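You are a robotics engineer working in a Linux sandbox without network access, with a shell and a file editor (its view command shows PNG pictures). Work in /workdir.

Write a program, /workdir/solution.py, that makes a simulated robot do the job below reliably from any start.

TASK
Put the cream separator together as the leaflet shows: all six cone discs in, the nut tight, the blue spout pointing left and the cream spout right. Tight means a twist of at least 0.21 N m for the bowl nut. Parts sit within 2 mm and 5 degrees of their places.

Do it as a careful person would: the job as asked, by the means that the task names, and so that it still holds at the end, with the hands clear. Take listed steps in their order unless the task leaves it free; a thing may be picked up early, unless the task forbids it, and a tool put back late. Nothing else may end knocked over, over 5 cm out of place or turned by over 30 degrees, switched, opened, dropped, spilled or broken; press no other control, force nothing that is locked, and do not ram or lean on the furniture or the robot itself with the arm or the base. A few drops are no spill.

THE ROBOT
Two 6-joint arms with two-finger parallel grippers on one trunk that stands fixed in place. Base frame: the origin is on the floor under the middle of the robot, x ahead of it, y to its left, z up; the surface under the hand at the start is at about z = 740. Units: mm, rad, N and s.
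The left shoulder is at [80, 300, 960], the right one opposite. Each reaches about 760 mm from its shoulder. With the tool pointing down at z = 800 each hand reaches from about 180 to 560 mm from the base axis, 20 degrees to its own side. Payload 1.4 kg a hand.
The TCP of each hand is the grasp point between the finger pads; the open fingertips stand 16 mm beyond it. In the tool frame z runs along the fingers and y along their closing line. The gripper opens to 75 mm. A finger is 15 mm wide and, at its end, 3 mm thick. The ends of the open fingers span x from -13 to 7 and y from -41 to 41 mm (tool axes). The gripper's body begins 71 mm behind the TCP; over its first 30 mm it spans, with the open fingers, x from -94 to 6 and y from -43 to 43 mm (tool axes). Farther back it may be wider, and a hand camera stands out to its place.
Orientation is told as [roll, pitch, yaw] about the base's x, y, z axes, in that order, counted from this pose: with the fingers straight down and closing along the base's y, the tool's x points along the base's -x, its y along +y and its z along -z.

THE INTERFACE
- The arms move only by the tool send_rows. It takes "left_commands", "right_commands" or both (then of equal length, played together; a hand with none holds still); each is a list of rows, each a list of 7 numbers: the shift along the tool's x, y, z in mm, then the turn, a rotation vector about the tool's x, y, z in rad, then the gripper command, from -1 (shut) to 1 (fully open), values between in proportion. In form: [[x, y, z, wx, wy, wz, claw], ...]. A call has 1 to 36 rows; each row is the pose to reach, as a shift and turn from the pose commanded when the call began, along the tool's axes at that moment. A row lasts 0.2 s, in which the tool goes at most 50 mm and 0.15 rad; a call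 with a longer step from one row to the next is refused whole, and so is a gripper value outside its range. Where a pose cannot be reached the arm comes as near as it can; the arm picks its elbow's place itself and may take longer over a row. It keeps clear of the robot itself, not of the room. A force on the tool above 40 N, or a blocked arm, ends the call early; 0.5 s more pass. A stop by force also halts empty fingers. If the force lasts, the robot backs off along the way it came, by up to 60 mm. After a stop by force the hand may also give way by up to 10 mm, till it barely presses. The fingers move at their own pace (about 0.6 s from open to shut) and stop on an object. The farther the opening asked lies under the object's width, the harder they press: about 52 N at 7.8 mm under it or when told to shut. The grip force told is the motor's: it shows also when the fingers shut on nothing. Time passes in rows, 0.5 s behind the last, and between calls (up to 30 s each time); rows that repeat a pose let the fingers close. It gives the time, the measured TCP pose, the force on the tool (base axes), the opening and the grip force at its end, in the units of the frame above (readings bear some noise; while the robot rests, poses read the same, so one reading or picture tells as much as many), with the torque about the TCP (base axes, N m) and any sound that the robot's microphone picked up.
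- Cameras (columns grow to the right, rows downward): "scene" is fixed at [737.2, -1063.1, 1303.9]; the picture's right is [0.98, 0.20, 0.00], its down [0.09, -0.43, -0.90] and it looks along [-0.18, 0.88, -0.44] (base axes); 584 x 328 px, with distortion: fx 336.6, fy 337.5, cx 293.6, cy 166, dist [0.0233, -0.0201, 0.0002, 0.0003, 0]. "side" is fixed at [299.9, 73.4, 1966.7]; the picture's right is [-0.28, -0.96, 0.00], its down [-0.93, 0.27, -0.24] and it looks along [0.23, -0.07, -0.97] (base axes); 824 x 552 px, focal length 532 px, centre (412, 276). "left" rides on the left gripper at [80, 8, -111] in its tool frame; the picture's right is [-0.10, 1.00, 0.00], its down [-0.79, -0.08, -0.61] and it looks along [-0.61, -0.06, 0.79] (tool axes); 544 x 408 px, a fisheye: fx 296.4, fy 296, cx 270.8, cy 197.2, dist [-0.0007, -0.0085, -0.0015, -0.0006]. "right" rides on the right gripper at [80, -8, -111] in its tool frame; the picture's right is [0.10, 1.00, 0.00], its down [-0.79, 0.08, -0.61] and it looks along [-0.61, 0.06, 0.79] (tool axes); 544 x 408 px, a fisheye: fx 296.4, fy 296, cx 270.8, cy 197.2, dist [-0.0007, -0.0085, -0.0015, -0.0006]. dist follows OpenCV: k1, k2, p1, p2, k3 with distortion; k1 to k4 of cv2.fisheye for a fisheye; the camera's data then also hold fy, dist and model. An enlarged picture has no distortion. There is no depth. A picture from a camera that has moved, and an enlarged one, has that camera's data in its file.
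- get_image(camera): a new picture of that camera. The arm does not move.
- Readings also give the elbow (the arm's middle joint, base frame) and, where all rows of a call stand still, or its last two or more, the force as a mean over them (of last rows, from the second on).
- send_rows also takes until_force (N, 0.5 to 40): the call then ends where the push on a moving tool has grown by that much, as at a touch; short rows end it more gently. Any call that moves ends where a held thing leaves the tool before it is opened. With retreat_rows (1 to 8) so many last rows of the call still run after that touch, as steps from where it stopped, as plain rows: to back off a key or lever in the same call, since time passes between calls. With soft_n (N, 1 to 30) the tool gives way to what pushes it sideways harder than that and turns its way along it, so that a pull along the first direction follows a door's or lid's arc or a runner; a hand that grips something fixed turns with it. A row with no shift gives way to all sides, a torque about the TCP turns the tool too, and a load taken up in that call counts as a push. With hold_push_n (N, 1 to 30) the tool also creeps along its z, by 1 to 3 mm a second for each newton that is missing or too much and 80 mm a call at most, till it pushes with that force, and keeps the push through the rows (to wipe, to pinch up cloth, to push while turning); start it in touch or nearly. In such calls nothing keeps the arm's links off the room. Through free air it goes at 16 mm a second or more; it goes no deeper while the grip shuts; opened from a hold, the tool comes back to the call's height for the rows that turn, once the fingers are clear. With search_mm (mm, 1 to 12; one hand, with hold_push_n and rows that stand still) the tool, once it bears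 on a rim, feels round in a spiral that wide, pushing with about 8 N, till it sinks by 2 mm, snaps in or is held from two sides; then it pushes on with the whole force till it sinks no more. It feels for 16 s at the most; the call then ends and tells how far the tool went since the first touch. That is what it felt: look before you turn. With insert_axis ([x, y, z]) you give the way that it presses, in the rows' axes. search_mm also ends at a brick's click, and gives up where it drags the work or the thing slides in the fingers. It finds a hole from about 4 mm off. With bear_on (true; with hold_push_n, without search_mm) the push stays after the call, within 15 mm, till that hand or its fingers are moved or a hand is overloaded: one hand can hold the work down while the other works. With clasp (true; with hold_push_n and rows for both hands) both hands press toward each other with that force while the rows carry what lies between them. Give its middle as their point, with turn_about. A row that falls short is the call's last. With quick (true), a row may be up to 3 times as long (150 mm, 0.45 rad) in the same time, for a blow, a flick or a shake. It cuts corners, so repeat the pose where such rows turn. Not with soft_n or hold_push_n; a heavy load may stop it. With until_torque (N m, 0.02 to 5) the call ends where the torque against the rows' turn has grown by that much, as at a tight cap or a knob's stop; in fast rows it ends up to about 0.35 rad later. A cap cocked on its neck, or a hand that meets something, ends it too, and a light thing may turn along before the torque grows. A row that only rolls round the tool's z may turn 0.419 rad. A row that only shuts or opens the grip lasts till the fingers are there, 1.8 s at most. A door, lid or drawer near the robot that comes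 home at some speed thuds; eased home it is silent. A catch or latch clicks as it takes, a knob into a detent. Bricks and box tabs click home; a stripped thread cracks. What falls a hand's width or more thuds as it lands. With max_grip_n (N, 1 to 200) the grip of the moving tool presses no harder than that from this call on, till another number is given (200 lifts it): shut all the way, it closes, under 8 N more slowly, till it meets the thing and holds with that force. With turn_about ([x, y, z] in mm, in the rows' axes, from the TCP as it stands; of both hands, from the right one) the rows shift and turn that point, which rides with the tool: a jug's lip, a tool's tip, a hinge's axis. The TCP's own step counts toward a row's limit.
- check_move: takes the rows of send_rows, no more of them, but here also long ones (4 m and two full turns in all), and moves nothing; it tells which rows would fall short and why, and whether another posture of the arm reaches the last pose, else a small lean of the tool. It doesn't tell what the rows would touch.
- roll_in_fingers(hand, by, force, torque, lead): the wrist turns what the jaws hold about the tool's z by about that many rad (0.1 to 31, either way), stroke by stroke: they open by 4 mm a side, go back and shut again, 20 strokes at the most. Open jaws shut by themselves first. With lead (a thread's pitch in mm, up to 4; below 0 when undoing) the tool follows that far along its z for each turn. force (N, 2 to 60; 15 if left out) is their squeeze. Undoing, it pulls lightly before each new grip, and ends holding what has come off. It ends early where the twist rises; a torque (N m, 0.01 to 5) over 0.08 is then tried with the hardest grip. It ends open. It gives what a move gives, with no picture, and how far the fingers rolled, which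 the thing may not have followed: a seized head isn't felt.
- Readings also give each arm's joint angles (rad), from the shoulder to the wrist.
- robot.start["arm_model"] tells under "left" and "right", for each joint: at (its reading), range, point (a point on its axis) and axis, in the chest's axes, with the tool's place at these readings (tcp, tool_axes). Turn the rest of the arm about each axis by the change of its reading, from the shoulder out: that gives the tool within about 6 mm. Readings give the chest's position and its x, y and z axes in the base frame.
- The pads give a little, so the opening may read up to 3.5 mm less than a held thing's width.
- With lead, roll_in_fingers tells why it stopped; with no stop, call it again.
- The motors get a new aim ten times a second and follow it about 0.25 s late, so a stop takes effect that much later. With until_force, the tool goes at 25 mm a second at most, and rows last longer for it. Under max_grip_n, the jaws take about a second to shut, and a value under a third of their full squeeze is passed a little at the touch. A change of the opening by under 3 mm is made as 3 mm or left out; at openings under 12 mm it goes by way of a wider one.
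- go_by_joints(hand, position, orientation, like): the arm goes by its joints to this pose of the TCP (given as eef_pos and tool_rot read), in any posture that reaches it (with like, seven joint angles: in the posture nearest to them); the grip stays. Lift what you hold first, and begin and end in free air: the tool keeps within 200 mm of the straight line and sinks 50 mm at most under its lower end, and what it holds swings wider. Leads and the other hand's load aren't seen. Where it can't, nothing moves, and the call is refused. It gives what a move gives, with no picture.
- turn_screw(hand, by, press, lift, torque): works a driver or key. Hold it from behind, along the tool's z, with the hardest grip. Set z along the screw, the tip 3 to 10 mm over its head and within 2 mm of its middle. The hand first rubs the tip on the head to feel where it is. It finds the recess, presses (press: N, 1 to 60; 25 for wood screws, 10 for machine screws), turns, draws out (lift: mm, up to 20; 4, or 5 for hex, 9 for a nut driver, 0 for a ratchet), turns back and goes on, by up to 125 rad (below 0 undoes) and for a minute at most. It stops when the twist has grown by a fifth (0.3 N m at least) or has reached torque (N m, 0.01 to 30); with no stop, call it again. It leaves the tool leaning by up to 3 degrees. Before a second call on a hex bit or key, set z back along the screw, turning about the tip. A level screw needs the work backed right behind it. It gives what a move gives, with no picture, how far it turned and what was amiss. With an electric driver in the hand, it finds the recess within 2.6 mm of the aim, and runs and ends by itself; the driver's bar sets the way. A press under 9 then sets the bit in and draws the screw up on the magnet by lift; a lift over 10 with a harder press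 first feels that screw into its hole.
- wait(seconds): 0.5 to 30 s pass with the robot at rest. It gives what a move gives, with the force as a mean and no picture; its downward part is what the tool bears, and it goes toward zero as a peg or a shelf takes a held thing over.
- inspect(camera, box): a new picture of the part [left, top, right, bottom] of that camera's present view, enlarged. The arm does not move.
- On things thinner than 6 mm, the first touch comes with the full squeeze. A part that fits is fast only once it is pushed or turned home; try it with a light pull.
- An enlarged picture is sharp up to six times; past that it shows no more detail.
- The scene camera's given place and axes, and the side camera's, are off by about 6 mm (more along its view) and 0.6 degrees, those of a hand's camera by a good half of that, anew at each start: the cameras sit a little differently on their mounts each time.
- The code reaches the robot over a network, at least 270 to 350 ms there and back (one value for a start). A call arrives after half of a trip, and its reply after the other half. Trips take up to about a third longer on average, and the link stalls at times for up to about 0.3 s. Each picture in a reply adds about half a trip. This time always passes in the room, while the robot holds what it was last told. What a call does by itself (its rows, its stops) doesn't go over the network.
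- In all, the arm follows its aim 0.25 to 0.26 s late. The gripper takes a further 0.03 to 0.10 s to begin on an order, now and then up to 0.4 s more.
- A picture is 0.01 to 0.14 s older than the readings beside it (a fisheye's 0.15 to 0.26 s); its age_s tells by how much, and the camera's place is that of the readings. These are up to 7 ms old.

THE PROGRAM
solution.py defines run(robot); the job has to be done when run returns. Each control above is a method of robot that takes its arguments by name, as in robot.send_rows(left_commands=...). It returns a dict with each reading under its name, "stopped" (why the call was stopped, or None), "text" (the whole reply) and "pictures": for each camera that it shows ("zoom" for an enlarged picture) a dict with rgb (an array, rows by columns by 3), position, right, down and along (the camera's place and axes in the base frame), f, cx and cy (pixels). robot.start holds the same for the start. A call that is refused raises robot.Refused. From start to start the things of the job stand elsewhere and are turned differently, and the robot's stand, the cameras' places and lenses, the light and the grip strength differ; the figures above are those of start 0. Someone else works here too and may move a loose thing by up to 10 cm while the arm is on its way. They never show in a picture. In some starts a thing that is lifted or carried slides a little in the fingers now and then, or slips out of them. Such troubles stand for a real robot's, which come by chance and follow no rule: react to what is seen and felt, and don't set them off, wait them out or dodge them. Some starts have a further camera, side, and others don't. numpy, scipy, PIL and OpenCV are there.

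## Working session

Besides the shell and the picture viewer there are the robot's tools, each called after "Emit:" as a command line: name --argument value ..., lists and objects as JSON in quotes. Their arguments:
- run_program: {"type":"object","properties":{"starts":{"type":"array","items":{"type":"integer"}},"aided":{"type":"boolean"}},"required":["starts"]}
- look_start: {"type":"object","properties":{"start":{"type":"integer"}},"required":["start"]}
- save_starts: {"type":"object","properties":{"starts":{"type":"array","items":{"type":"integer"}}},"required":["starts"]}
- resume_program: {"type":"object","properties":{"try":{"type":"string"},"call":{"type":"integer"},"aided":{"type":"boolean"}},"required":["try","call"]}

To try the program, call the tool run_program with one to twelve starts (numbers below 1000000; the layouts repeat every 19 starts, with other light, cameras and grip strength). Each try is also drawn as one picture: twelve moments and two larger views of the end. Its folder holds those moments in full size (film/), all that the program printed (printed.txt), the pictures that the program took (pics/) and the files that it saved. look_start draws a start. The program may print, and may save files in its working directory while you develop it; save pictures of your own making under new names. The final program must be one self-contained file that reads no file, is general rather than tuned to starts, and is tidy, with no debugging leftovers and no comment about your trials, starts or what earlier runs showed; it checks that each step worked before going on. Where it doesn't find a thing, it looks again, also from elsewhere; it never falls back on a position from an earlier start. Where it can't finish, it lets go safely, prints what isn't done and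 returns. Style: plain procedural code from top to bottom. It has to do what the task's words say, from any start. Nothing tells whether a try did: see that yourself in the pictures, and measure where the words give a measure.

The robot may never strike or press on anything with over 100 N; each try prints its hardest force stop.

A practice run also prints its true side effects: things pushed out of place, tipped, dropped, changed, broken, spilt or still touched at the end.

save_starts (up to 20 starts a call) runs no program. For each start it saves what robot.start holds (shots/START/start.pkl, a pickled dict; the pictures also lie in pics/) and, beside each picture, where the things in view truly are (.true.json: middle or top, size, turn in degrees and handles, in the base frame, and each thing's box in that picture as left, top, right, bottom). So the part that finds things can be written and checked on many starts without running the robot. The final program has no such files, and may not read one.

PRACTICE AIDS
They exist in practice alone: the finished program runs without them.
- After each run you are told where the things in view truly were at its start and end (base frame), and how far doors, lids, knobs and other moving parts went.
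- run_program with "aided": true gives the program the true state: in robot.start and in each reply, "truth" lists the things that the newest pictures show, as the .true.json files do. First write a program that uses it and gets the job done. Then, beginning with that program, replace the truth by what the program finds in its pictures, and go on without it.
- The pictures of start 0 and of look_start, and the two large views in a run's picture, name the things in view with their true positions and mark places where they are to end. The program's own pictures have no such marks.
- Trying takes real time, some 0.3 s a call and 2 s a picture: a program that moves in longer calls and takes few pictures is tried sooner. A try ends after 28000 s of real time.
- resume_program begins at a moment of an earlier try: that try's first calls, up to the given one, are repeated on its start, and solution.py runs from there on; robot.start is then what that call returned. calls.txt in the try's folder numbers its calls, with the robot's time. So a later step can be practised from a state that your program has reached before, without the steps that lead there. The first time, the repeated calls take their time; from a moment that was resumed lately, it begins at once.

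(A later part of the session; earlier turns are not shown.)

```bash
cd /workdir; wc -l src/*.py; cat src/11_handling.py
```

```text
    88 src/01_geometry.py
   135 src/02_shapes.py
   148 src/03_pictures.py
    41 src/04_arm.py
   164 src/05_belief.py
   245 src/06_seeing.py
   189 src/07_finding.py
   137 src/08_moving.py
   154 src/09_room.py
   305 src/10_planning.py
   591 src/11_handling.py
   141 src/12_job.py
  2338 total
# ---------------------------------------------------------------- handling the parts

SEEN, CLEARLY_SEEN, THREAD = 0.42, 0.55, 2.0
OTHER = {'left': 'right', 'right': 'left'}


def shows(picture, name):
    """Whether a part shows near its believed place. If it fits poorly, one that is held is sought more widely, and so
    is the base, in case the camera is farther off than thought. The float isn't sought while held in the chamber."""
    held, need = world.parts[name].on in SIDE, CLEARLY_SEEN if name == 'base' else SEEN
    if held and name == 'float' and foot_of(name) < 228 and near_axis(name):
        return True
    before = world.mean.copy(), world.cov.copy()
    fit = observe(picture, name, need)
    if (held or name == 'base') and fit < 0.66:
        after, (world.mean, world.cov), better = (world.mean, world.cov), before, max(need, fit + 0.1)
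        if held:
            slacken(name, 3, 6)
        else:
            widen(picture['stance'][picture['hand']][1], np.diag(spread_of(3, 3, 0.5, 0.5)))
        if observe(picture, name, better) >= better:
            return True
        world.mean, world.cov = after
    return fit >= need


def look(hand, *names, wide=False):
    """Takes one picture, and tells for each of the parts whether it shows near its believed place."""
    picture = take_picture(hand, None if wide else zoom_box(hand, names))
    return [shows(picture, name) for name in names]


def parking(hand):
    """Out of the other hand's way, with the separator in the camera's view."""
    place = np.array([370, 400 * SIDE[hand], 1060])
    way = (part_pose('base')[:3, 3] if 'base' in world.parts else [620, 0, 0]) - place
    return pose(place, tool_axes(60 * DEG, np.arctan2(way[1], way[0]) + 30 * DEG * SIDE[hand]))


def park(hand):
    if np.linalg.norm(difference(parking(hand), tool_pose(hand)) * [1, 1, 1, 300, 300, 300]) > 50:
        travel(hand, parking(hand), 75)


def holds(hand, name):
    width = GRIP[kind_of(name)].width
    return max(width - 4, 0.4 * width) < world.arms[hand].opening < width + 4


def foot_of(name):
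    return part_pose(name)[2, 3] - part_pose('base')[2, 3]


def near_axis(name):
    return np.linalg.norm((part_pose(name) - part_pose('base'))[:2, 3]) < 30


def below(name):
    """The last part on the base that shows beneath this one."""
    earlier = [other for other in ORDER[1:ORDER.index(name)] if other not in ('nut', 'float')]
    return [other for other in earlier if other in world.parts and world.parts[other].on == 'base'][-1:]


def look_from_both(hand, name):
    """Both hands look at a part over the base; tells whether either saw it together with what it goes on."""
    beneath = below(name)
    near = look(hand, name, *(['base'] if ORDER.index(name) < ORDER.index('cream spout') else []), *beneath)
    far = look(OTHER[hand], 'base', *beneath, name)
    return near[0] and any(near[1:]) or far[-1] and any(far[:-1])


def let_go(hand, name):
    """Opens, and rises till the fingers are clear of the part."""
    way = GRIP[kind_of(name)]
    believe(name, None, part_pose(name), spread_of(2, 4, 2, 2))
    world.left_at[name] = part_pose(name)[:3, 3]
    set_grip(hand, way.opening)
    move(hand, drawn_in(hand, raised(tool_pose(hand), way.top - way.low + 25)), step=15)


def lose(hand, name):
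    print(f'The {kind_of(name)} has left the fingers.')
    world.left_at[name] = part_pose(name)[:3, 3]
    del world.parts[name]
    set_grip(hand, GRIP[kind_of(name)].opening)


def reach_for(hand, name, grip, opening):
    """Brings the fingers to a grip on a part, by sight; False if the part isn't there or is beyond reach."""
    def tool(height):
        return raised(upright(part_pose(name)) @ grip, height)

    park(OTHER[hand])
    travel(hand, drawn_in(hand, tool(75)), opening)
    loosen(name, spread_of(3, 2, 0.5, 2))
    if not look(hand, name, wide=True)[0]:
        del world.parts[name]
        return False
    if reach_margin(hand, tool(0)) < -1:
        return False
    above = GRIP[kind_of(name)].top - carry_points(grip, FINGER_CORNER)[2] + 10
    move(hand, tool(above), step=25)
    look(hand, name)
    settle(hand, tool(above), 2, 2)
    flat = 0 < carry_points(grip, FINGER_CORNER)[2] < 2
    move(hand, tool(2 * flat), step=10, free=opening > 0 and not flat)
    settle(hand, tool(2 * flat), tries=3 if opening else 0, free=not flat)
    if flat:
        follow(hand, [tool(0)] * 5, np.linspace(0, 1, 5)[:, None] * [0, 0, -2])
    return True


def look_after(hand, name, T):
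    """Looks for a part that was slid to about T."""
    believe(name, None, T, spread_of(14, 0.5, 0.3, 12))
    travel(hand, view_of(hand, T[:3, 3] + [0, 0, 50]), 75)
    if not look(hand, name, wide=True)[0]:
        del world.parts[name]


def draw_near(name):
    """Slides a part that is too far for a proper grip toward the robot; False if there is no way to."""
    step = plan_drawing(name, 45)
    if step is None:
        return name == 'hood' and 'milk spout' in world.parts and cup_near()
    hand, way = step.hand, GRIP[kind_of(name)]
    if reach_for(hand, name, step.grip, step.opening):
        if step.opening:
            set_grip(hand, 0, way.force)
        start, T = tool_pose(hand), upright(part_pose(name))
        path = [start] * 5 + eased(start, shifted(start, step.way), 6)
        press = np.array([0, 0, 0.6 * WEIGHT[kind_of(name)] if step.opening else -1.5])
        follow(hand, path, np.minimum(1, np.arange(len(path)) / 4)[:, None] * press)
        ease_off(hand)
        set_grip(hand, step.opening)
        move(hand, drawn_in(hand, raised(tool_pose(hand), 30)), step=12)
        look_after(hand, name, shifted(T, 0.8 * step.way))
    return True


def cup_near():
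    """Draws the hood, where no finger reaches it, nearer with the milk spout held over its neck, and puts that back."""
    step, cup = plan_cupping(), 'milk spout'
    if step is None:
        return False
    hand, home = step.hand, upright(part_pose(cup))

    def tool(height):
        return cup_tool(inverse(local_pose(cup)), step.yaw, step.way, height)

    if take(hand, cup, step.grip) and carry(hand, cup, drawn_in(hand, tool(50))):
        move(hand, tool(38), step=12)
        loosen('hood', spread_of(3, 0, 0))
        if all(look(hand, 'hood', cup)):
            move(hand, tool(0), step=8, free=False)
            settle(hand, tool(0), 2, 2, free=False)
            move(hand, shifted(tool(0), 55 * step.way), step=6, free=False)
            move(hand, shifted(tool(45), 48 * step.way), step=8, free=False)
            believe('hood', None, shifted(upright(part_pose('hood')), 48 * step.way), spread_of(14, 0.5, 0.3))
        set_down(hand, cup, home)
        look_after(hand, 'hood', upright(part_pose('hood')))
    return True


def take(hand, name, grip):
    """Picks a part up, and finds how it sits in the fingers."""
    way, on_base = GRIP[kind_of(name)], world.parts[name].on == 'base'
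    if not reach_for(hand, name, grip, way.opening):
        return False
    set_grip(hand, 0, way.force)
    if not holds(hand, name):
        let_go(hand, name)
        return False
    rise = max(10, WAY_DOWN[name].arrival - foot_of(name)) if on_base else 40
    believe(name, hand, inverse(tool_pose(hand)) @ part_pose(name), spread_of(1, 1, 1.5, 1))
    move(hand, drawn_in(hand, raised(tool_pose(hand), rise)), step=12)
    if not holds(hand, name):
        lose(hand, name)
        return False
    slacken(name, 1.2, 3)
    look(hand, name)
    return True


def carry(hand, name, goal):
    """Takes the held part to a pose of the tool; False if it slips out on the way."""
    for _ in range(3):
        arrived = travel(hand, goal)
        if not holds(hand, name):
            lose(hand, name)
            return False
        if arrived:
            break
    return True


def set_down(hand, name, spot):
    """Sets the held part on the bench, pointing as the spot does if the hand can turn so far."""
    kind, grip = kind_of(name), inverse(local_pose(name))
    spot = raised(spot, max(0, 1 - carry_points(grip, FINGER_CORNER)[2]))
    if name not in POINTING:
        tools = spot @ pose(axes=spin(2, TURNS)) @ grip
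        costs = effort(hand, kind, tools, raised(tools, 30), spot, obstacles())
        spot = spot @ pose(axes=spin(2, TURNS[costs.argmin()]))
    if carry(hand, name, drawn_in(hand, raised(spot @ grip, 35))):
        move(hand, raised(spot @ grip, -1), step=10, free=False)
        let_go(hand, name)
        T = upright(part_pose(name))
        believe(name, None, raised(T, TABLE - T[2, 3]), spread_of(4, 0.5, 0.3, 2))


def put_aside(hand, name):
    """Sets the held part down on the free place nearest to the middle of the bench."""
    spots = free_spots(name, obstacles())
    if spots:
        spot, costs = min(spots, key=lambda s: s[1].min() + np.linalg.norm(s[0][:2, 3] - [450, 0]) / 50)
        set_down(hand, name, spot @ pose(axes=spin(2, TURNS[costs.argmin()])))


def set_upright(name):
    """Takes a fallen part, turns it as near upright as the hand can and lets it go, so that it has to be sought anew;
    False if no hand can get at it."""
    step, way = plan_righting(name), GRIP[kind_of(name)]
    if step is None:
        return False
    hand = step.hand

    def tool(back):
        return part_pose(name) @ step.grip @ pose([0, 0, -back])

    park(OTHER[hand])
    travel(hand, tool(40), way.opening)
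    loosen(name, spread_of(3, 3, 3, 3))
    if look(hand, name, wide=True)[0]:
        for back in (25, 0):
            look(hand, name)
            move(hand, tool(back), step=10)
            settle(hand, tool(back))
        set_grip(hand, 0, way.force)
    if holds(hand, name):
        believe(name, hand, inverse(tool_pose(hand)) @ part_pose(name), spread_of(1, 1, 1.5, 1))
        move(hand, raised(tool_pose(hand), 40), step=12)
        if not carry(hand, name, raised(step.end, 40)):
            return True
        move(hand, step.end, step=10, free=False)
        world.left_at[name] = part_pose(name)[:3, 3]
    del world.parts[name]
    set_grip(hand, way.opening)
    move(hand, tool_pose(hand) @ pose([0, 0, -40]), step=12)
    move(hand, drawn_in(hand, raised(tool_pose(hand), 50)))
    return True


def over_base(hand, name, yaw, height, aside=(0, 0)):
    """The tool's pose that has the held part on the spindle's line, slanted no more than the reach demands."""
    kind, T = kind_of(name), shifted(on_axis(height, yaw), [*aside, 0])
    for slant in np.arange(0, GRIP[kind].slant + 7 * DEG, DEG):
        tool = slanted(kind, T, inverse(local_pose(name)), slant)
        if joints_for(hand, tool)[1] > 7:
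            break
    return tool


def wiggle(hand, tool, sideways, down):
    """Presses the held part lightly down from where it is, and nudges it to all sides."""
    angles = 2.83 * (np.arange(18) // 2)
    forces = np.c_[sideways * np.cos(angles), sideways * np.sin(angles), np.full(18, -down)]
    follow(hand, [tool] * 20, np.vstack([forces, [(0, 0, -down)] * 2]))


def lower(hand, name, yaw, height):
    """Lowers the held part to a height on the spindle; False if it stays caught."""
    for sideways, down in ((0, 0), (1.5, 1.5), (2.5, 2), (3.5, 3)):
        if sideways:
            wiggle(hand, over_base(hand, name, yaw, foot_of(name)), sideways, down)
        move(hand, over_base(hand, name, yaw, height), step=9, free=False)
        if foot_of(name) < height + 6.5 or not holds(hand, name):
            return True
    return False


def opening_for(name):
    """How far off the spindle's line the middle of the rim lies that a part goes into."""
    if ORDER.index(name) <= ORDER.index('milk spout'):
        return np.zeros(2)
    return (part_pose(below(name)[0])[:3, 3] - on_axis(WAY_DOWN[name].seat)[:3, 3])[:2]


def line_up(hand, name, yaw, height, within=0.9):
    """Brings the held part over its place by sight."""
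    for attempt in range(3):
        slacken(name, 1.3 * (1 + attempt), 1.8 * (1 + attempt))
        seen = look_from_both(hand, name)
        goal = over_base(hand, name, yaw, height, opening_for(name))
        near = np.linalg.norm(difference(goal, tool_pose(hand))[:2]) < 4
        settle(hand, goal, within, 4)
        if near and seen:
            break


def thread_on(hand, name, yaws):
    """Lowers the held part over the spindle."""
    down = WAY_DOWN[name]
    for yaw in np.resize(yaws, 4):
        line_up(hand, name, yaw, down.arrival)
        move(hand, over_base(hand, name, yaw, down.hover), step=12)
        line_up(hand, name, yaw, down.hover, 0.7)
        if all(lower(hand, name, yaw, height) for height in down.gates):
            break
        move(hand, over_base(hand, name, yaw, down.arrival), step=12)
    ease_off(hand)


def poise(hand, name, yaw, aside=(0, 0)):
    """Brings the held part to just over its place in the part beneath it, or that much aside. The arm misses by
    much the same whenever it comes the same way, so each dip is aimed off by the mean miss so far."""
    def goal():
        return over_base(hand, name, yaw, WAY_DOWN[name].hover, opening_for(name) + aside)

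    def on_line(within):
        error = difference(part_pose(name), goal() @ local_pose(name))
        return np.linalg.norm(error[:2]) < within and error[2] < 3 and np.linalg.norm(error[3:]) < 1.2 * DEG

    lead, most = np.zeros(6), np.repeat([4, DEG], 3)
    for count in range(1, 13):
        dip(hand, nudged(goal(), lead))
        lead = np.clip(lead - difference(tool_pose(hand), goal()) / min(count, 3), -most, most)
        if count == 1 or on_line(0.4 + 0.03 * count):
            slacken(name, 0.5, 0.5)
            look_from_both(hand, name)
            if on_line(0.5 + 0.04 * count) or not holds(hand, name):
                return


def nest(hand, name, yaws):
    """Lowers the held part into the rim beneath it, aiming short, as the arm slides outward when it presses down.
    Feet and rims are not quite round, so a part that catches is lifted and tried turned by a few degrees."""
    down, outward = WAY_DOWN[name], (part_pose('base')[:3, 3] - shoulder(hand))[:2]
    for attempt, yaw in enumerate(np.resize(yaws, 9)):
        short = (1.2 if attempt or name == 'chamber' else 0.3) * outward / np.linalg.norm(outward)
        around = 0.5 * (attempt > 2) * np.array([np.cos(2.4 * attempt), np.sin(2.4 * attempt)])
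        poise(hand, name, yaw, around - short)
        sink(hand, np.clip(foot_of(name) - down.seat + 0.5, 5, 15))
        if foot_of(name) > down.seat + 1.5:
            sink(hand, 2.5)
        if foot_of(name) > down.seat + 2.5 and attempt > 1:
            wiggle(hand, over_base(hand, name, yaw, foot_of(name), opening_for(name)), 0.5, 0.8)
        slacken(name, 0.5, 0.7)
        if name != 'milk spout':
            loosen(below(name)[0], spread_of(0.4, 0, 0))
        look_from_both(hand, name)
        if foot_of(name) < down.seat + 2.5 or not holds(hand, name):
            return
        sink(hand, -8)


def gauge(hands, names):
    """How far off the first part's axis these hands see the last one sit; None if they don't both show."""
    found = []
    loosen(names[-1], spread_of(1, 0, 0))
    for hand in hands:
        picture = take_picture(hand, zoom_box(hand, names))
        if shows(picture, names[0]) and observe(picture, names[-1], CLEARLY_SEEN) >= CLEARLY_SEEN:
            found.append(offset_in(picture, names))
    return np.mean(found, 0) if found else None


def centre(hand):
    """The plays of the stacked parts add up, so the held can, once it sits, draws them toward the spindle's line:
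    first the cream spout, then the chamber with the float in it."""
    start, weight = tool_pose(hand), np.array([0, 0, -WEIGHT['can']])
    follow(hand, [start] * 3, np.linspace(0.3, 1, 3)[:, None] * weight)
    for names, beside, within in ((STACK[:2], 0, 1.1), (STACK, 0.4 * world.aside['float'], 0.65)):
        push, last = 0, np.zeros(3)
        for _ in range(18):
            offset = gauge([OTHER[hand]], ['base', *names])
            shift = np.zeros(3) if offset is None else -np.r_[offset + beside, 0]
            if np.linalg.norm(shift) < within:
                break
            push, last = (push + 0.3 if shift @ last > 0 else 0), shift
            goal = shifted(start, (tool_pose(hand) - start)[:3, 3] * [1, 1, 0] + shift)
            follow(hand, [goal], [weight + push * shift / np.linalg.norm(shift)])
    follow(hand, [tool_pose(hand)], [weight])


def set_on(hand, name):
    """Brings the held part over the spindle, lowers it and lets go; False if it doesn't get there."""
    turns = np.zeros(1) if name in POINTING else np.arange(96) * 3.75 * DEG
    costs = base_effort(hand, name, pose(axes=spin(2, turns)) @ inverse(local_pose(name)), obstacles(), spare=3)
    if not np.isfinite(costs).any():
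        put_aside(hand, name)
        return False
    choices = [np.flatnonzero((np.arange(len(turns)) - costs.argmin()) % 6 == k) for k in (0, 2, 4, 1, 5, 3)]
    yaws = [POINTING.get(name, 0) + turns[c[costs[c].argmin()]] for c in choices if np.isfinite(costs[c]).any()]
    if not carry(hand, name, over_base(hand, name, yaws[0], WAY_DOWN[name].arrival)):
        return False
    if kind_of(name) in ON_SPINDLE:
        thread_on(hand, name, yaws)
    else:
        line_up(hand, name, yaws[0], WAY_DOWN[name].arrival, 1.2)
        if name == 'float':
            poise(hand, name, yaws[0])
        else:
            nest(hand, name, yaws)
    if name == 'can' and holds(hand, name) and foot_of(name) < WAY_DOWN[name].seat + 2.5:
        centre(hand)
    let_go(hand, name)
    return True


def ring_offset(hand):
    """How far off the spindle's line both hands see the ring's black lie; None if it doesn't show there."""
    offsets = np.vstack([circle(radius, 0, 1 + 4 * radius)[:, :2] for radius in range(0, 15, 2)])
    skin = np.vstack([circle(r, z, 48) for r, z in ((31.5, 2), (32.4, 4.1), (35.2, 4.1), (36.1, 3), (36.1, 1))])
    shares = np.zeros((2, len(offsets)))
    travel(hand, view_of(hand, raised(seated('ring'), 20)[:3, 3]), 75)
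    for row, viewer in zip(shares, (hand, OTHER[hand])):
        picture = take_picture(viewer, zoom_box(viewer, ['base']))
        if shows(picture, 'base') or viewer == hand:
            red, green, _ = np.moveaxis(cv2.blur(picture['rgb'], (3, 3)) + 8.0, -1, 0)
            light, redness = green / np.median(green), red / green / np.percentile(red / green, 20)
            black = picture['free'] / (1 + (light / 0.7) ** 6 + (redness / 1.5) ** 12)
            back, base = inverse(eye_pose(picture)), seen_pose(picture, 'base')
            for k, T in enumerate(back @ ring_at(offset) for offset in offsets):
                points = 0.998 * carry_points(T, skin)
                x, y = pixels_of(picture, points[unblocked(points, [('base', base), ('ring', T)])]).T
                row[k] = black[y, x].mean()
    best = np.argmax(shares.sum(0) - 0.04 * offsets.any(1))
    return offsets[best] if shares[0, best] > 0.6 else None


def seat_ring(hand):
    """Draws the ring down into its seat with shut fingers while it lies askew; False if it isn't on the base."""
    for attempt in range(5):
        offset = ring_offset(hand)
        step = plan_pressing(offset) if offset is not None and offset.any() and attempt < 4 else None
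        if step is None:
            return offset is not None
        hand, touch, length = step.hand, inverse(part_pose('base')) @ step.tool, np.linalg.norm(offset)
        park(OTHER[hand])
        travel(hand, drawn_in(hand, raised(step.tool, 30)), 0)
        for height in (15, 4):
            look(hand, 'base')
            move(hand, raised(part_pose('base') @ touch, height), step=10)
        start = part_pose('base') @ touch
        settle(hand, raised(start, 4))
        path = [start] * 4 + eased(start, shifted(start, [*-offset, -1.3 * length]), 3)
        press = np.r_[-1.5 * offset / length, -2]
        follow(hand, path, np.minimum(1, np.arange(len(path)) / 5)[:, None] * press)
        ease_off(hand)
        move(hand, drawn_in(hand, raised(tool_pose(hand), 25)), step=12)
        move(hand, tool_pose(hand) @ pose([0, 0, -60]))


def find_tube(name):
    """Looks down on a spout whose tube hasn't shown yet."""
    place = part_pose(name)[:3, 3] + [0, 0, 70]
    for hand in sorted(SIDE, key=lambda hand: np.linalg.norm(shoulder(hand) - place)):
        if name not in world.tube_seen:
            park(OTHER[hand])
            travel(hand, view_of(hand, place), 75)
            look(hand, name, wide=True)


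def measure(hand, name):
    """Measures what isn't settled by a part's sitting: a spout's turn, the float's place in the chamber, and, with
    the can on, how far the stack's top stands off the spindle's line."""
    if name in POINTING:
        find_tube(name)
    elif name == 'float':
        offset = gauge([hand], ['chamber', name])
        if offset is None:
            del world.parts[name]
        else:
            world.aside[name] = offset
    elif name == 'can':
        offset = gauge(SIDE, ['base', *STACK])
        if offset is not None:
            world.aside[name] = max(1.4 * offset, offset + world.aside['float'], key=np.linalg.norm)


def check_seat(hand, name, T):
    """Looks where a part that was let go at T has come to rest on the base; it is forgotten if it isn't there."""
    seat, T = WAY_DOWN[name].seat, inverse(part_pose('base')) @ T
    fall, play = max(0, T[2, 3] - seat), 0.7 if kind_of(name) in ON_SPINDLE else 2
    unsure = 0.2 if name == 'float' else 1.5
    world.tube_seen.discard(name)
    for other in below(name) if play > 1 else []:
        loosen(other, spread_of(0.7, 0, 0, 0.5))
    believe(name, 'base', pose([0, 0, seat], spin(2, yaw_of(T))), spread_of(play, unsure, unsure, 3))
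    if name == 'ring':
        if not seat_ring(hand):
            del world.parts[name]
        return
    if name == 'float':
        travel(hand, view_of(hand, on_axis(seat + 20)[:3, 3]), 75)
    elif play > 1:
        park(hand)
    seen = look_from_both(hand, name)
    if not seen:
        believe(name, 'base', pose([0, 0, seat + fall / 2 + 5], spin(2, yaw_of(T))), spread_of(3, fall / 2 + 8, 5, 5))
        seen = look_from_both(hand, name)
    if not seen or name in DISCS and local_pose(name)[2, 3] < seat - 2.2:
        del world.parts[name]
    elif name != 'nut' and np.isfinite(miss(name)):
        pin(name, seat)
        measure(hand, name)


def miss(name):
    """How far a part is off its place, in shares of what is allowed; infinite if it doesn't sit on the base."""
    if name not in world.parts or world.parts[name].on != 'base':
        return np.inf
    T, seat = local_pose(name), WAY_DOWN[name].seat
    if T[2, 3] - seat > (5 if name == 'float' else 2.4) or lean_of(T) > (6 if name in DISCS else 3.5) * DEG:
        return np.inf
    return max(np.linalg.norm(world.aside[name]) / 2, abs(wrap(yaw_of(T) - POINTING.get(name, yaw_of(T)))) / (5 * DEG))


def view_of(hand, point):
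    """A pose, clear of all things, from which the hand's camera looks down on a point, past the fingers."""
    way = point - shoulder(hand)
    heading = np.arctan2(way[1], way[0])
    axes = tool_axes(38 * DEG, heading)
    nearest = pose(point + spin(2, heading) @ [-220, 0, 140] - axes @ CAMERA_ON_HAND, axes)
    tries = np.array([drawn_in(hand, raised(nearest, height)) for height in range(0, 200, 20)])
    return tries[np.argmax(np.minimum(20, gap(tries, np.vstack(hand_balls(hand, 75)), obstacles())))]


def nut_tool(foot, heading):
    return on_axis(foot + 1.5, heading) @ grip_pose('nut', 75 * DEG)


def widest_swing(hand):
    """The headings, clockwise, through which a hand can best carry the nut round."""
    headings = np.arange(140, -141, -5) * DEG
    tools = nut_tool(NUT_DOWN, headings)
    costs = effort(hand, 'nut', tools, raised(tools, 20), on_axis(NUT_DOWN), obstacles('nut'))
    costs[np.abs(joints_for(hand, tools)[0][:, 4]) > 56 * DEG] = np.inf
    for count in range(26, 7, -1):
        sums = np.convolve(np.minimum(costs, 1e3), np.ones(count), 'valid')
        first = np.argmin(sums)
        if costs[first:first + count].max() < 3:
            return headings[first:first + count]
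    return headings[:0]


def tighten():
    """Screws the nut down stroke by stroke, till it stands on the hood and twice in a row stops the hand's turn."""
    swings = {hand: widest_swing(hand) for hand in SIDE}
    hand = max(SIDE, key=lambda hand: len(swings[hand]))
    arm, swing = world.arms[hand], swings[hand]
    if not len(swing):
        return False
    park(OTHER[hand])
    foot, stops, gripped = foot_of('nut'), 0, False
    for stroke in range(50):
        if gripped:
            heading = np.arctan2(*tool_pose(hand)[1::-1, 2])
            headings = np.linspace(heading, swing[0], 3 + int(abs(swing[0] - heading) / 0.13))
            follow(hand, nut_tool(foot, np.r_[headings[1:], swing[0]]), free=True)
        else:
            reset_lead(arm)
            travel(hand, drawn_in(hand, nut_tool(foot + 25, swing[len(swing) // 2])), 50)
            look_from_both(hand, 'nut')
            foot = foot_of('nut')
            move(hand, nut_tool(foot + 16, swing[0]))
            look_from_both(hand, 'nut')
            move(hand, nut_tool(foot, swing[0]), step=10)
        settle(hand, nut_tool(foot, swing[0]))
        set_grip(hand, 0, 30)
        gripped, push = holds(hand, 'nut'), np.tile([0, 0, -1.5 if stroke < 3 else -0.3], (len(swing), 1))
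        free = gripped and follow(hand, nut_tool(foot, swing[1:]), push, until_torque=0.3)
        turned = swing[0] - np.arctan2(*tool_pose(hand)[1::-1, 2])
        gripped = holds(hand, 'nut') and abs(tool_pose(hand)[2, 3] - nut_tool(foot, 0)[2, 3]) < 5
        ease_off(hand)
        set_grip(hand, 50)
        foot = max(NUT_DOWN, foot - THREAD * turned / (2 * np.pi))
        believe('nut', 'base', pose([0, 0, foot]), spread_of(0.3, 1.5, 0.5))
        if not gripped:
            move(hand, raised(tool_pose(hand), 25), step=12, free=False)
        elif not free or stroke % 4 == 3:
            look_from_both(hand, 'nut')
            foot = foot_of('nut')
        stops = stops + 1 if gripped and not free and foot < NUT_DOWN + 1.5 else 0
        if stops == 2:
            break
    move(hand, raised(tool_pose(hand), 25), step=12)
    return stops == 2
```

View /workdir/runs/067_start206/both.png

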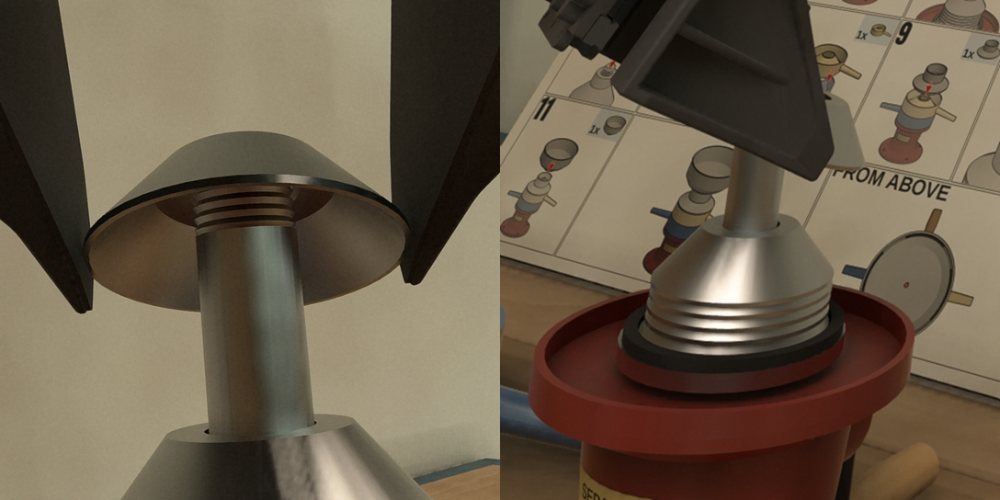

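```bash
cd /workdir; sed -n 160,192p runs/066_start206/calls.txt | cut -c1-260; cat solution.py | head -30; grep -n "WAY_DOWN\|^GRIP" -A0 src/10_planning.py | head; sed -n 1,75p src/10_planning.py
```

```text
160 416.9 s send_rows
161 420.1 s send_rows
162 423.6 s send_rows
163 423.9 s inspect
164 431.8 s send_rows
165 434.0 s send_rows
166 434.4 s inspect
167 435.3 s inspect
168 438.2 s send_rows
169 440.4 s send_rows
170 442.6 s send_rows
171 444.9 s send_rows
172 447.8 s send_rows
173 448.1 s inspect
174 449.1 s inspect
175 452.0 s send_rows
176 454.2 s send_rows
177 457.1 s send_rows
178 462.5 s send_rows
179 465.1 s send_rows
180 470.6 s send_rows
181 473.0 s send_rows
182 479.3 s send_rows
183 481.5 s send_rows
184 484.9 s send_rows
185 490.4 s send_rows
186 493.8 s send_rows
187 499.2 s send_rows
188 502.5 s send_rows
189 504.5 s send_rows
190 505.5 s go_by_joints
191 508.4 s send_rows
192 510.0 s send_rows
import cv2
def run(robot):
    print({k:robot.start[k] for k in ('left_eef_pos','left_tool_rot','left_ft_force','left_grip_width','left_gripper_force')})
    a=robot.inspect(camera='left',box=[180,90,360,270])['pictures']['zoom']['rgb']
    b=robot.inspect(camera='right',box=[340,45,420,125])['pictures']['zoom']['rgb']
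    cv2.imwrite('both.png',cv2.hconcat([cv2.resize(x,(500,500))[::-1,::-1,::-1] for x in (a,b)]))
11:GRIP = {
--
33:WAY_DOWN = {
--
46:NUT_DOWN = WAY_DOWN['hood'].seat + HEIGHT['hood']
--
54:    return on_axis(NUT_DOWN if name == 'nut' else WAY_DOWN[name].seat, POINTING.get(name, 0.0))
--
108:    kind, down, yaw = kind_of(name), WAY_DOWN[name], POINTING.get(name, 0.0)
# ---------------------------------------------------------------- choosing grips

def way_to_grip(wall, low, top, opening, width, force, tilts, slant=0, lean=0):
    """wall: the radius at which the fingers pinch a wall (0: they take the part between them); low and top: the
    heights of the fingers' lowest corner and of the gripped face's top; slant: how far the part may lean on its way
    over the spindle; lean: that of the wall."""
    return SimpleNamespace(wall=wall, low=low, top=top, opening=opening, width=width, force=force,
                           tilts=np.array(tilts) * DEG, slant=slant * DEG, lean=lean * DEG)


GRIP = {
    'ring': way_to_grip(33.8, -3, 4, 16, 4.3, 10, (40, 44, 47, 50), slant=16),
    'disc': way_to_grip(0, -6.5, 1, 75, 58.5, 15, (38, 42, 45, 48, 51), slant=10),
    'necked disc': way_to_grip(0, 20, 36, 45, 23.8, 20, (40, 45, 50, 55)),
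    'hood': way_to_grip(0, 53, 67, 55, 32.8, 30, (45, 50, 55, 60, 64, 68, 71)),
    'nut': way_to_grip(0, 3.5, 12, 43, 27.4, 20, (40, 43, 46, 49), slant=6),
    'milk spout': way_to_grip(60, 24, 42, 16, 4.5, 200, (45, 50, 55, 58, 61)),
    'cream spout': way_to_grip(60, 24, 42, 16, 4.5, 200, (45, 50, 55, 58)),
    'chamber': way_to_grip(34.5, 42, 56, 16, 4.5, 200, (50, 55, 59, 63, 66)),
    'float': way_to_grip(0, 16, 25, 22, 11.5, 15, (42, 47, 51, 55, 58), slant=6),
    'can': way_to_grip(82.8, 66, 86, 28, 5, 200, (50, 55, 60, 65, 69, 74), lean=7),
}
FINGER_CORNER = np.array([6.7, 0, 15])
TURNS = np.arange(36) * 10 * DEG


def way_down(hover, gates, seat, arrival=204):
    """Heights of a part's foot above the base's: where it is lined up for the last time, past each place where it may
    catch on the spindle (at the last of them it is let go), when it sits, and on arriving over the spindle."""
    return SimpleNamespace(arrival=arrival, hover=hover, gates=gates, seat=seat)


WAY_DOWN = {
    'ring': way_down(140, [124], 108),
    **{name: way_down(178, [162, 120 + 4 * n], 114 + 4 * n) for n, name in enumerate(DISCS)},
    'necked disc': way_down(178, [162, 144], 137.5),
    'hood': way_down(144, [129, 115], 112),
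    'nut': way_down(194, [186], 188),
    'milk spout': way_down(109.5, [], 100),
    'cream spout': way_down(145.5, [], 136.15),
    'chamber': way_down(181.5, [], 172.2),
    'float': way_down(201, [], 198.2, 240),
    'can': way_down(231.5, [], 220.2, 244),
}
ON_SPINDLE = ['ring', 'disc', 'necked disc', 'hood', 'nut']
NUT_DOWN = WAY_DOWN['hood'].seat + HEIGHT['hood']


def on_axis(height, yaw=0.0):
    return part_pose('base') @ pose([0, 0, height], spin(2, yaw))


def seated(name):
    return on_axis(NUT_DOWN if name == 'nut' else WAY_DOWN[name].seat, POINTING.get(name, 0.0))


def upright(T):
    return pose(T[:3, 3], spin(2, yaw_of(T)))


def grip_pose(kind, tilt, side=0, flat=False):
    """The tool's pose in the frame of a part, which may lie flat on a surface that fingers and camera can't pass."""
    way = GRIP[kind]
    low = max(way.low, 0.3, 6.5 + 93.3 * np.sin(tilt) - 121 * np.cos(tilt)) if flat else way.low
    axes = spin(0, -side * way.lean) @ tool_axes(tilt, 0)
    ahead = max(0, (way.top - low) * np.tan(tilt) - 7) / 3
    return pose([ahead, side * way.wall, low] - axes @ FINGER_CORNER, axes)


def grips_of(kind, flat):
    """All grips on a part: a row for each tilt and side, a column for each turn round it."""
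    sides = (1, -1) if GRIP[kind].wall else (0,)
    first = [grip_pose(kind, tilt, side, flat) for tilt in GRIP[kind].tilts for side in sides]
    return pose(axes=spin(2, TURNS)) @ np.array(first)[:, None]
```

```bash
cd /workdir; cat src/08_moving.py; cat src/12_job.py
```

```text
# ---------------------------------------------------------------- moving

STIFFNESS = np.array([80, 80, 80, 10, 10, 10]) * 1000.0
WEIGHT = {'ring': 0, 'disc': 0.15, 'necked disc': 0.3, 'hood': 1.8, 'nut': 0.3, 'milk spout': 1.3, 'cream spout': 1.1,
          'chamber': 1.2, 'float': 0.2, 'can': 2.0}


def held_by(hand):
    return next((name for name, part in world.parts.items() if part.on == hand), None)


def anchor(hand):
    """Tells the arm to be where it is, so that its aim is known exactly, as it isn't at the start or after a stop."""
    arm = world.arms[hand]
    arm.aim, arm.moved = arm.read, True
    angles = Rotation.from_matrix(arm.aim[:3, :3] @ DOWN).as_euler('xyz')
    try:
        note(world.robot.go_by_joints(hand=hand, position=arm.aim[:3, 3].tolist(), orientation=angles.tolist(),
                                      like=[float(angle) for angle in arm.posture]))
        arm.adrift = False
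    except world.robot.Refused:
        arm.adrift = True


def send(hand, aims, opening=None, **options):
    """Sends the poses to aim at in one call, and keeps track of the last one; False if the call ends short of it."""
    arm = world.arms[hand]
    if opening is not None:
        arm.grip = float(np.clip(opening / 37.5 - 1, -1, 1))
    steps = [inverse(arm.aim) @ T for T in aims]
    rows = [[*map(float, T[:3, 3]), *map(float, turn_vector(T[:3, :3])), arm.grip] for T in steps]
    reply = note(world.robot.send_rows(**{hand + '_commands': rows}, **options))
    arm.aim, arm.moved = aims[-1], True
    astray = np.linalg.norm(difference(arm.read, arm.aim) * [1, 1, 1, 150, 150, 150]) > 8
    if reply['stopped'] or astray and 'out of reach' in reply['text']:
        anchor(hand)
        return False
    return True


def between(start, end, step, swing=0.11):
    change = difference(end, start)
    count = int(np.ceil(max(np.linalg.norm(change[:3]) / step, np.linalg.norm(change[3:]) / swing, 1e-6)))
    return [nudged(start, change * k / count) for k in range(1, count + 1)]


def strain(joints, point, force):
    """How far ahead of the joints their aims must lie for a point of the tool to exert this force."""
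    here = carry_points(forward(joints), point)
    levers = np.array([carry_points(forward(joints + 1e-4 * e), point) - here for e in np.eye(6)]) / 1e-4
    return levers @ force / STIFFNESS


def adapt(arm, error, ways, travelled):
    """Learns each joint's sag and friction from where it came to rest; the sag changes as the arm travels."""
    arm.doubt[:, 0, 0] += (0.03 * DEG) ** 2 + (0.25 * DEG) ** 2 * min(1, travelled)
    arm.doubt[:, 1, 1] += (0.015 * DEG) ** 2 * (0.1 + min(1, travelled))
    slope = np.c_[np.abs(ways), ways]
    shared = np.einsum('jab,jb->ja', arm.doubt, slope)
    gain = shared / ((shared * slope).sum(1, keepdims=True) + (0.18 * DEG) ** 2)
    arm.doubt -= gain[:, :, None] * shared[:, None]
    arm.lead = np.clip(arm.lead + gain * error[:, None], [-1.5 * DEG, 0.03 * DEG], [1.5 * DEG, 0.7 * DEG])


def follow(hand, path, forces=None, opening=None, free=False, **options):
    """Takes the tool through true poses, one to a row, leading each joint by its sag, its friction and its load."""
    arm, name, aims = world.arms[hand], held_by(hand), []
    point = carry_points(local_pose(name), [0, 0, HEIGHT[world.parts[name].kind] / 2]) if name else np.zeros(3)
    lift = np.array([0, 0, WEIGHT[world.parts[name].kind] if name else 0])
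    (sag, friction), start, reached, ways = arm.lead.T, arm.joints, arm.joints, np.zeros(6)
    for k, T in enumerate(path):
        joints = joints_for(hand, T)[0]
        led = joints + friction * np.clip((joints - reached) / (0.06 * DEG), -1, 1)
        step = np.clip(reached, led - friction, led + friction) - reached
        reached, ways = reached + step, np.where(np.abs(step) > 1e-6, np.sign(step), ways)
        led += sag + strain(joints, point, lift if forces is None else lift + forces[k])
        aims += between(aims[-1] if aims else arm.aim, shifted(forward(led), shoulder(hand)), 48, 0.145)
    for first in range(0, len(aims), 32):
        piece = aims[first:first + 32]
        if not send(hand, piece + piece[-1:] * (3 if first + 32 >= len(aims) else 0), opening, **options):
            return False
    if free and reach_margin(hand, path[-1]) > -1 and np.abs(reached - arm.joints).max() < 2 * DEG:
        adapt(arm, reached - arm.joints, ways, np.linalg.norm(reached - start))
    return True


def eased(start, end, step):
    """The poses from start to end, one to a row, with a gentle start and a gentle stop."""
    change = difference(end, start)
    length = max(np.linalg.norm(change[:3]) / step, np.linalg.norm(change[3:]) / 0.13)
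    t = np.linspace(0, 1, int(1.9 * length) + 5)[1:]
    return [nudged(start, change * share) for share in t ** 3 * (10 - 15 * t + 6 * t * t)]


def move(hand, *stops, step=44, free=True, **options):
    """Takes the tool through true poses along straight lines."""
    path = [tool_pose(hand)]
    for stop in stops:
        path += eased(path[-1], stop, step)
    return follow(hand, path[1:], free=free, **options)


def settle(hand, T, within=1.2, tries=3, free=True):
    """Corrects the tool's pose till it, or the part that it holds, is that near to where it should be, sideways."""
    point = local_pose(held_by(hand)) if held_by(hand) else np.eye(4)
    for _ in range(tries):
        error = difference(T @ point, tool_pose(hand) @ point)
        if np.linalg.norm(error[:2]) < within and abs(error[2]) < 1.9 and np.linalg.norm(error[3:]) < 0.9 * DEG:
            break
        move(hand, T, step=10, free=free)


def dip(hand, T):
    """Comes down on a pose from a little above it, the same way each time."""
    top = raised(T, 9)
    follow(hand, eased(tool_pose(hand), top, 10) + [top] * 2 + eased(top, T, 6))


def sink(hand, depth):
    """Goes on down after a dip with the joints led as they are, which keeps the line best."""
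    arm, T = world.arms[hand], tool_pose(hand)
    here, there = (forward(joints_for(hand, raised(T, height))[0]) for height in (0, -depth))
    aims = eased(arm.aim, nudged(arm.aim, difference(there, here)), 6)
    send(hand, aims + aims[-1:] * 3)


def ease_off(hand):
    """Aims the arm at where it is, so that it presses on nothing."""
    follow(hand, [tool_pose(hand)])


def set_grip(hand, opening, force=200):
    arm = world.arms[hand]
    send(hand, [arm.aim] * (6 if force < 200 else 3), opening, max_grip_n=force)
    return arm.opening


# ---------------------------------------------------------------- the job

# Where a hand goes to look over the bench: x, y toward its own side, z, tilt and heading toward its own side.
FIRST_VIEWS = [(350, 330, 1030, 12, 15), (340, 230, 1030, 18, -35), (360, 300, 1020, 36, -12)]
OTHER_VIEWS = [(430, 380, 1050, 25, 25), (440, 180, 1080, 30, -30), (300, 150, 1000, 8, -40)]

# The share of the allowed miss that passes at the first attempt; later steps may still add to it.
GOOD_ENOUGH = {'float': 0.6, 'can': 0.8}


def lookout(hand, x, y, z, tilt, heading):
    return pose([x, y * SIDE[hand], z], tool_axes(tilt * DEG, heading * DEG * SIDE[hand]))


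def survey(views):
    pictures = []
    for hand in SIDE:
        park(OTHER[hand])
        for view in views:
            travel(hand, lookout(hand, *view), 75)
            pictures.append(mask_hand(take_picture(hand)))
    return pictures


def close_views(place):
    pictures = []
    for hand in SIDE:
        park(OTHER[hand])
        travel(hand, view_of(hand, np.r_[place[:2], TABLE + 40]), 75)
        pictures.append(mask_hand(take_picture(hand)))
    return pictures


def first_look():
    """Finds how the cameras sit, the base and the parts; False if the base shows from nowhere."""
    pictures = []
    for hand, arm in world.arms.items():
        pictures.append(dict(world.robot.start['pictures'][hand], hand=hand, stance=stance(), opening=arm.opening))
        observe_fingers(pictures[-1])
        anchor(hand)
    for views in (FIRST_VIEWS, OTHER_VIEWS):
        for hand in SIDE:
            for view in views:
                move(hand, lookout(hand, *view))
                pictures.append(take_picture(hand))
            observe_fingers(pictures[-len(views)])
            move(hand, parking(hand))
        pictures = [mask_hand(picture) for picture in pictures]
        if find_base(pictures):
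            break
    else:
        return False
    find_missing(pictures)
    note_fixtures()
    discs = sorted((world.parts[name] for name in DISCS if name in world.parts), key=lambda part: part.T[0, 3])
    for name, part in zip(DISCS, discs):
        world.parts[name], world.slots[name] = part, part.slot
    return True


def find_on_base(name):
    park('left')
    travel('right', view_of('right', seated(name)[:3, 3]), 75)
    check_seat('right', name, seated(name))
    return name in world.parts


def find_again(name):
    """Looks over the bench anew, where any part may have been moved, and on the base if this part left the fingers
    near it: there first if it was on the spindle by then."""
    *aside, foot = world.left_at.get(name, np.inf) - part_pose('base')[:3, 3]
    if kind_of(name) in ON_SPINDLE and np.hypot(*aside) < 12 and foot < HEIGHT['base'] - 10 and find_on_base(name):
        return True
    for views in (FIRST_VIEWS, OTHER_VIEWS):
        pictures = survey(views)
        known = {other: part_pose(other) for other, part in world.parts.items() if part.on is None and other != 'base'}
        for other in known:
            loosen(other, spread_of(2, 0, 0, 2))
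            borne_out(pictures, other)
        if name in world.left_at and kind_of(name) in FALLEN:
            find_fallen(pictures + close_views(world.left_at[name]), name)
        find_missing(pictures)
        for other in known.keys() - world.parts.keys():
            believe(other, None, known[other], spread_of(3, 0.5, 0.3, 2))
        if name in world.parts:
            return True
    return np.hypot(*aside) < 120 and find_on_base(name)


def make_ready(name):
    """Finds a part, and shifts it on the bench till a hand can take it straight to the base; gives that step."""
    for _ in range(12):
        if name not in world.parts and not find_again(name) or miss(name) < 0.45:
            return None
        if world.parts[name].on is None and has_fallen(part_pose(name)):
            if not set_upright(name):
                return None
            continue
        if name in POINTING and world.parts[name].on is None:
            find_tube(name)
        step = plan(name)
        if step is None:
            if world.parts[name].on == 'base' or not draw_near(name):
                return None
        elif step.spot is None:
            return step
        elif take(step.hand, name, step.grip):
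            set_down(step.hand, name, step.spot)
    return None


def install(name):
    """Gets one part into its place, and sets it anew if it is near the limits of what is allowed."""
    for attempt in range(7):
        step = make_ready(name)
        if step and take(step.hand, name, step.grip) and set_on(step.hand, name):
            check_seat(step.hand, name, part_pose(name))
        if not step or miss(name) < min(1, GOOD_ENOUGH.get(name, 0.45) + 0.07 * attempt):
            break
    return np.isfinite(miss(name)) and (name != 'nut' or tighten())


def run(robot):
    start_belief(robot)
    left_to_do = list(ORDER)
    try:
        found = first_look()
        while found and left_to_do and install(left_to_do[0]):
            if left_to_do.pop(0) == 'nut':
                # The last parts are brought within reach before the spouts' tubes stand in the way.
                for name in ('chamber', 'float', 'can'):
                    make_ready(name)
    except Exception as trouble:
        print('Cannot go on:', repr(trouble))
    for hand in SIDE:
        if held_by(hand):
            put_aside(hand, held_by(hand))
        if 'base' in world.parts:
            park(hand)
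    amiss = [name for name in ORDER if name in left_to_do or miss(name) > 1]
    print('Not done: ' + ', '.join(amiss) if amiss else 'The separator is put together.')
```

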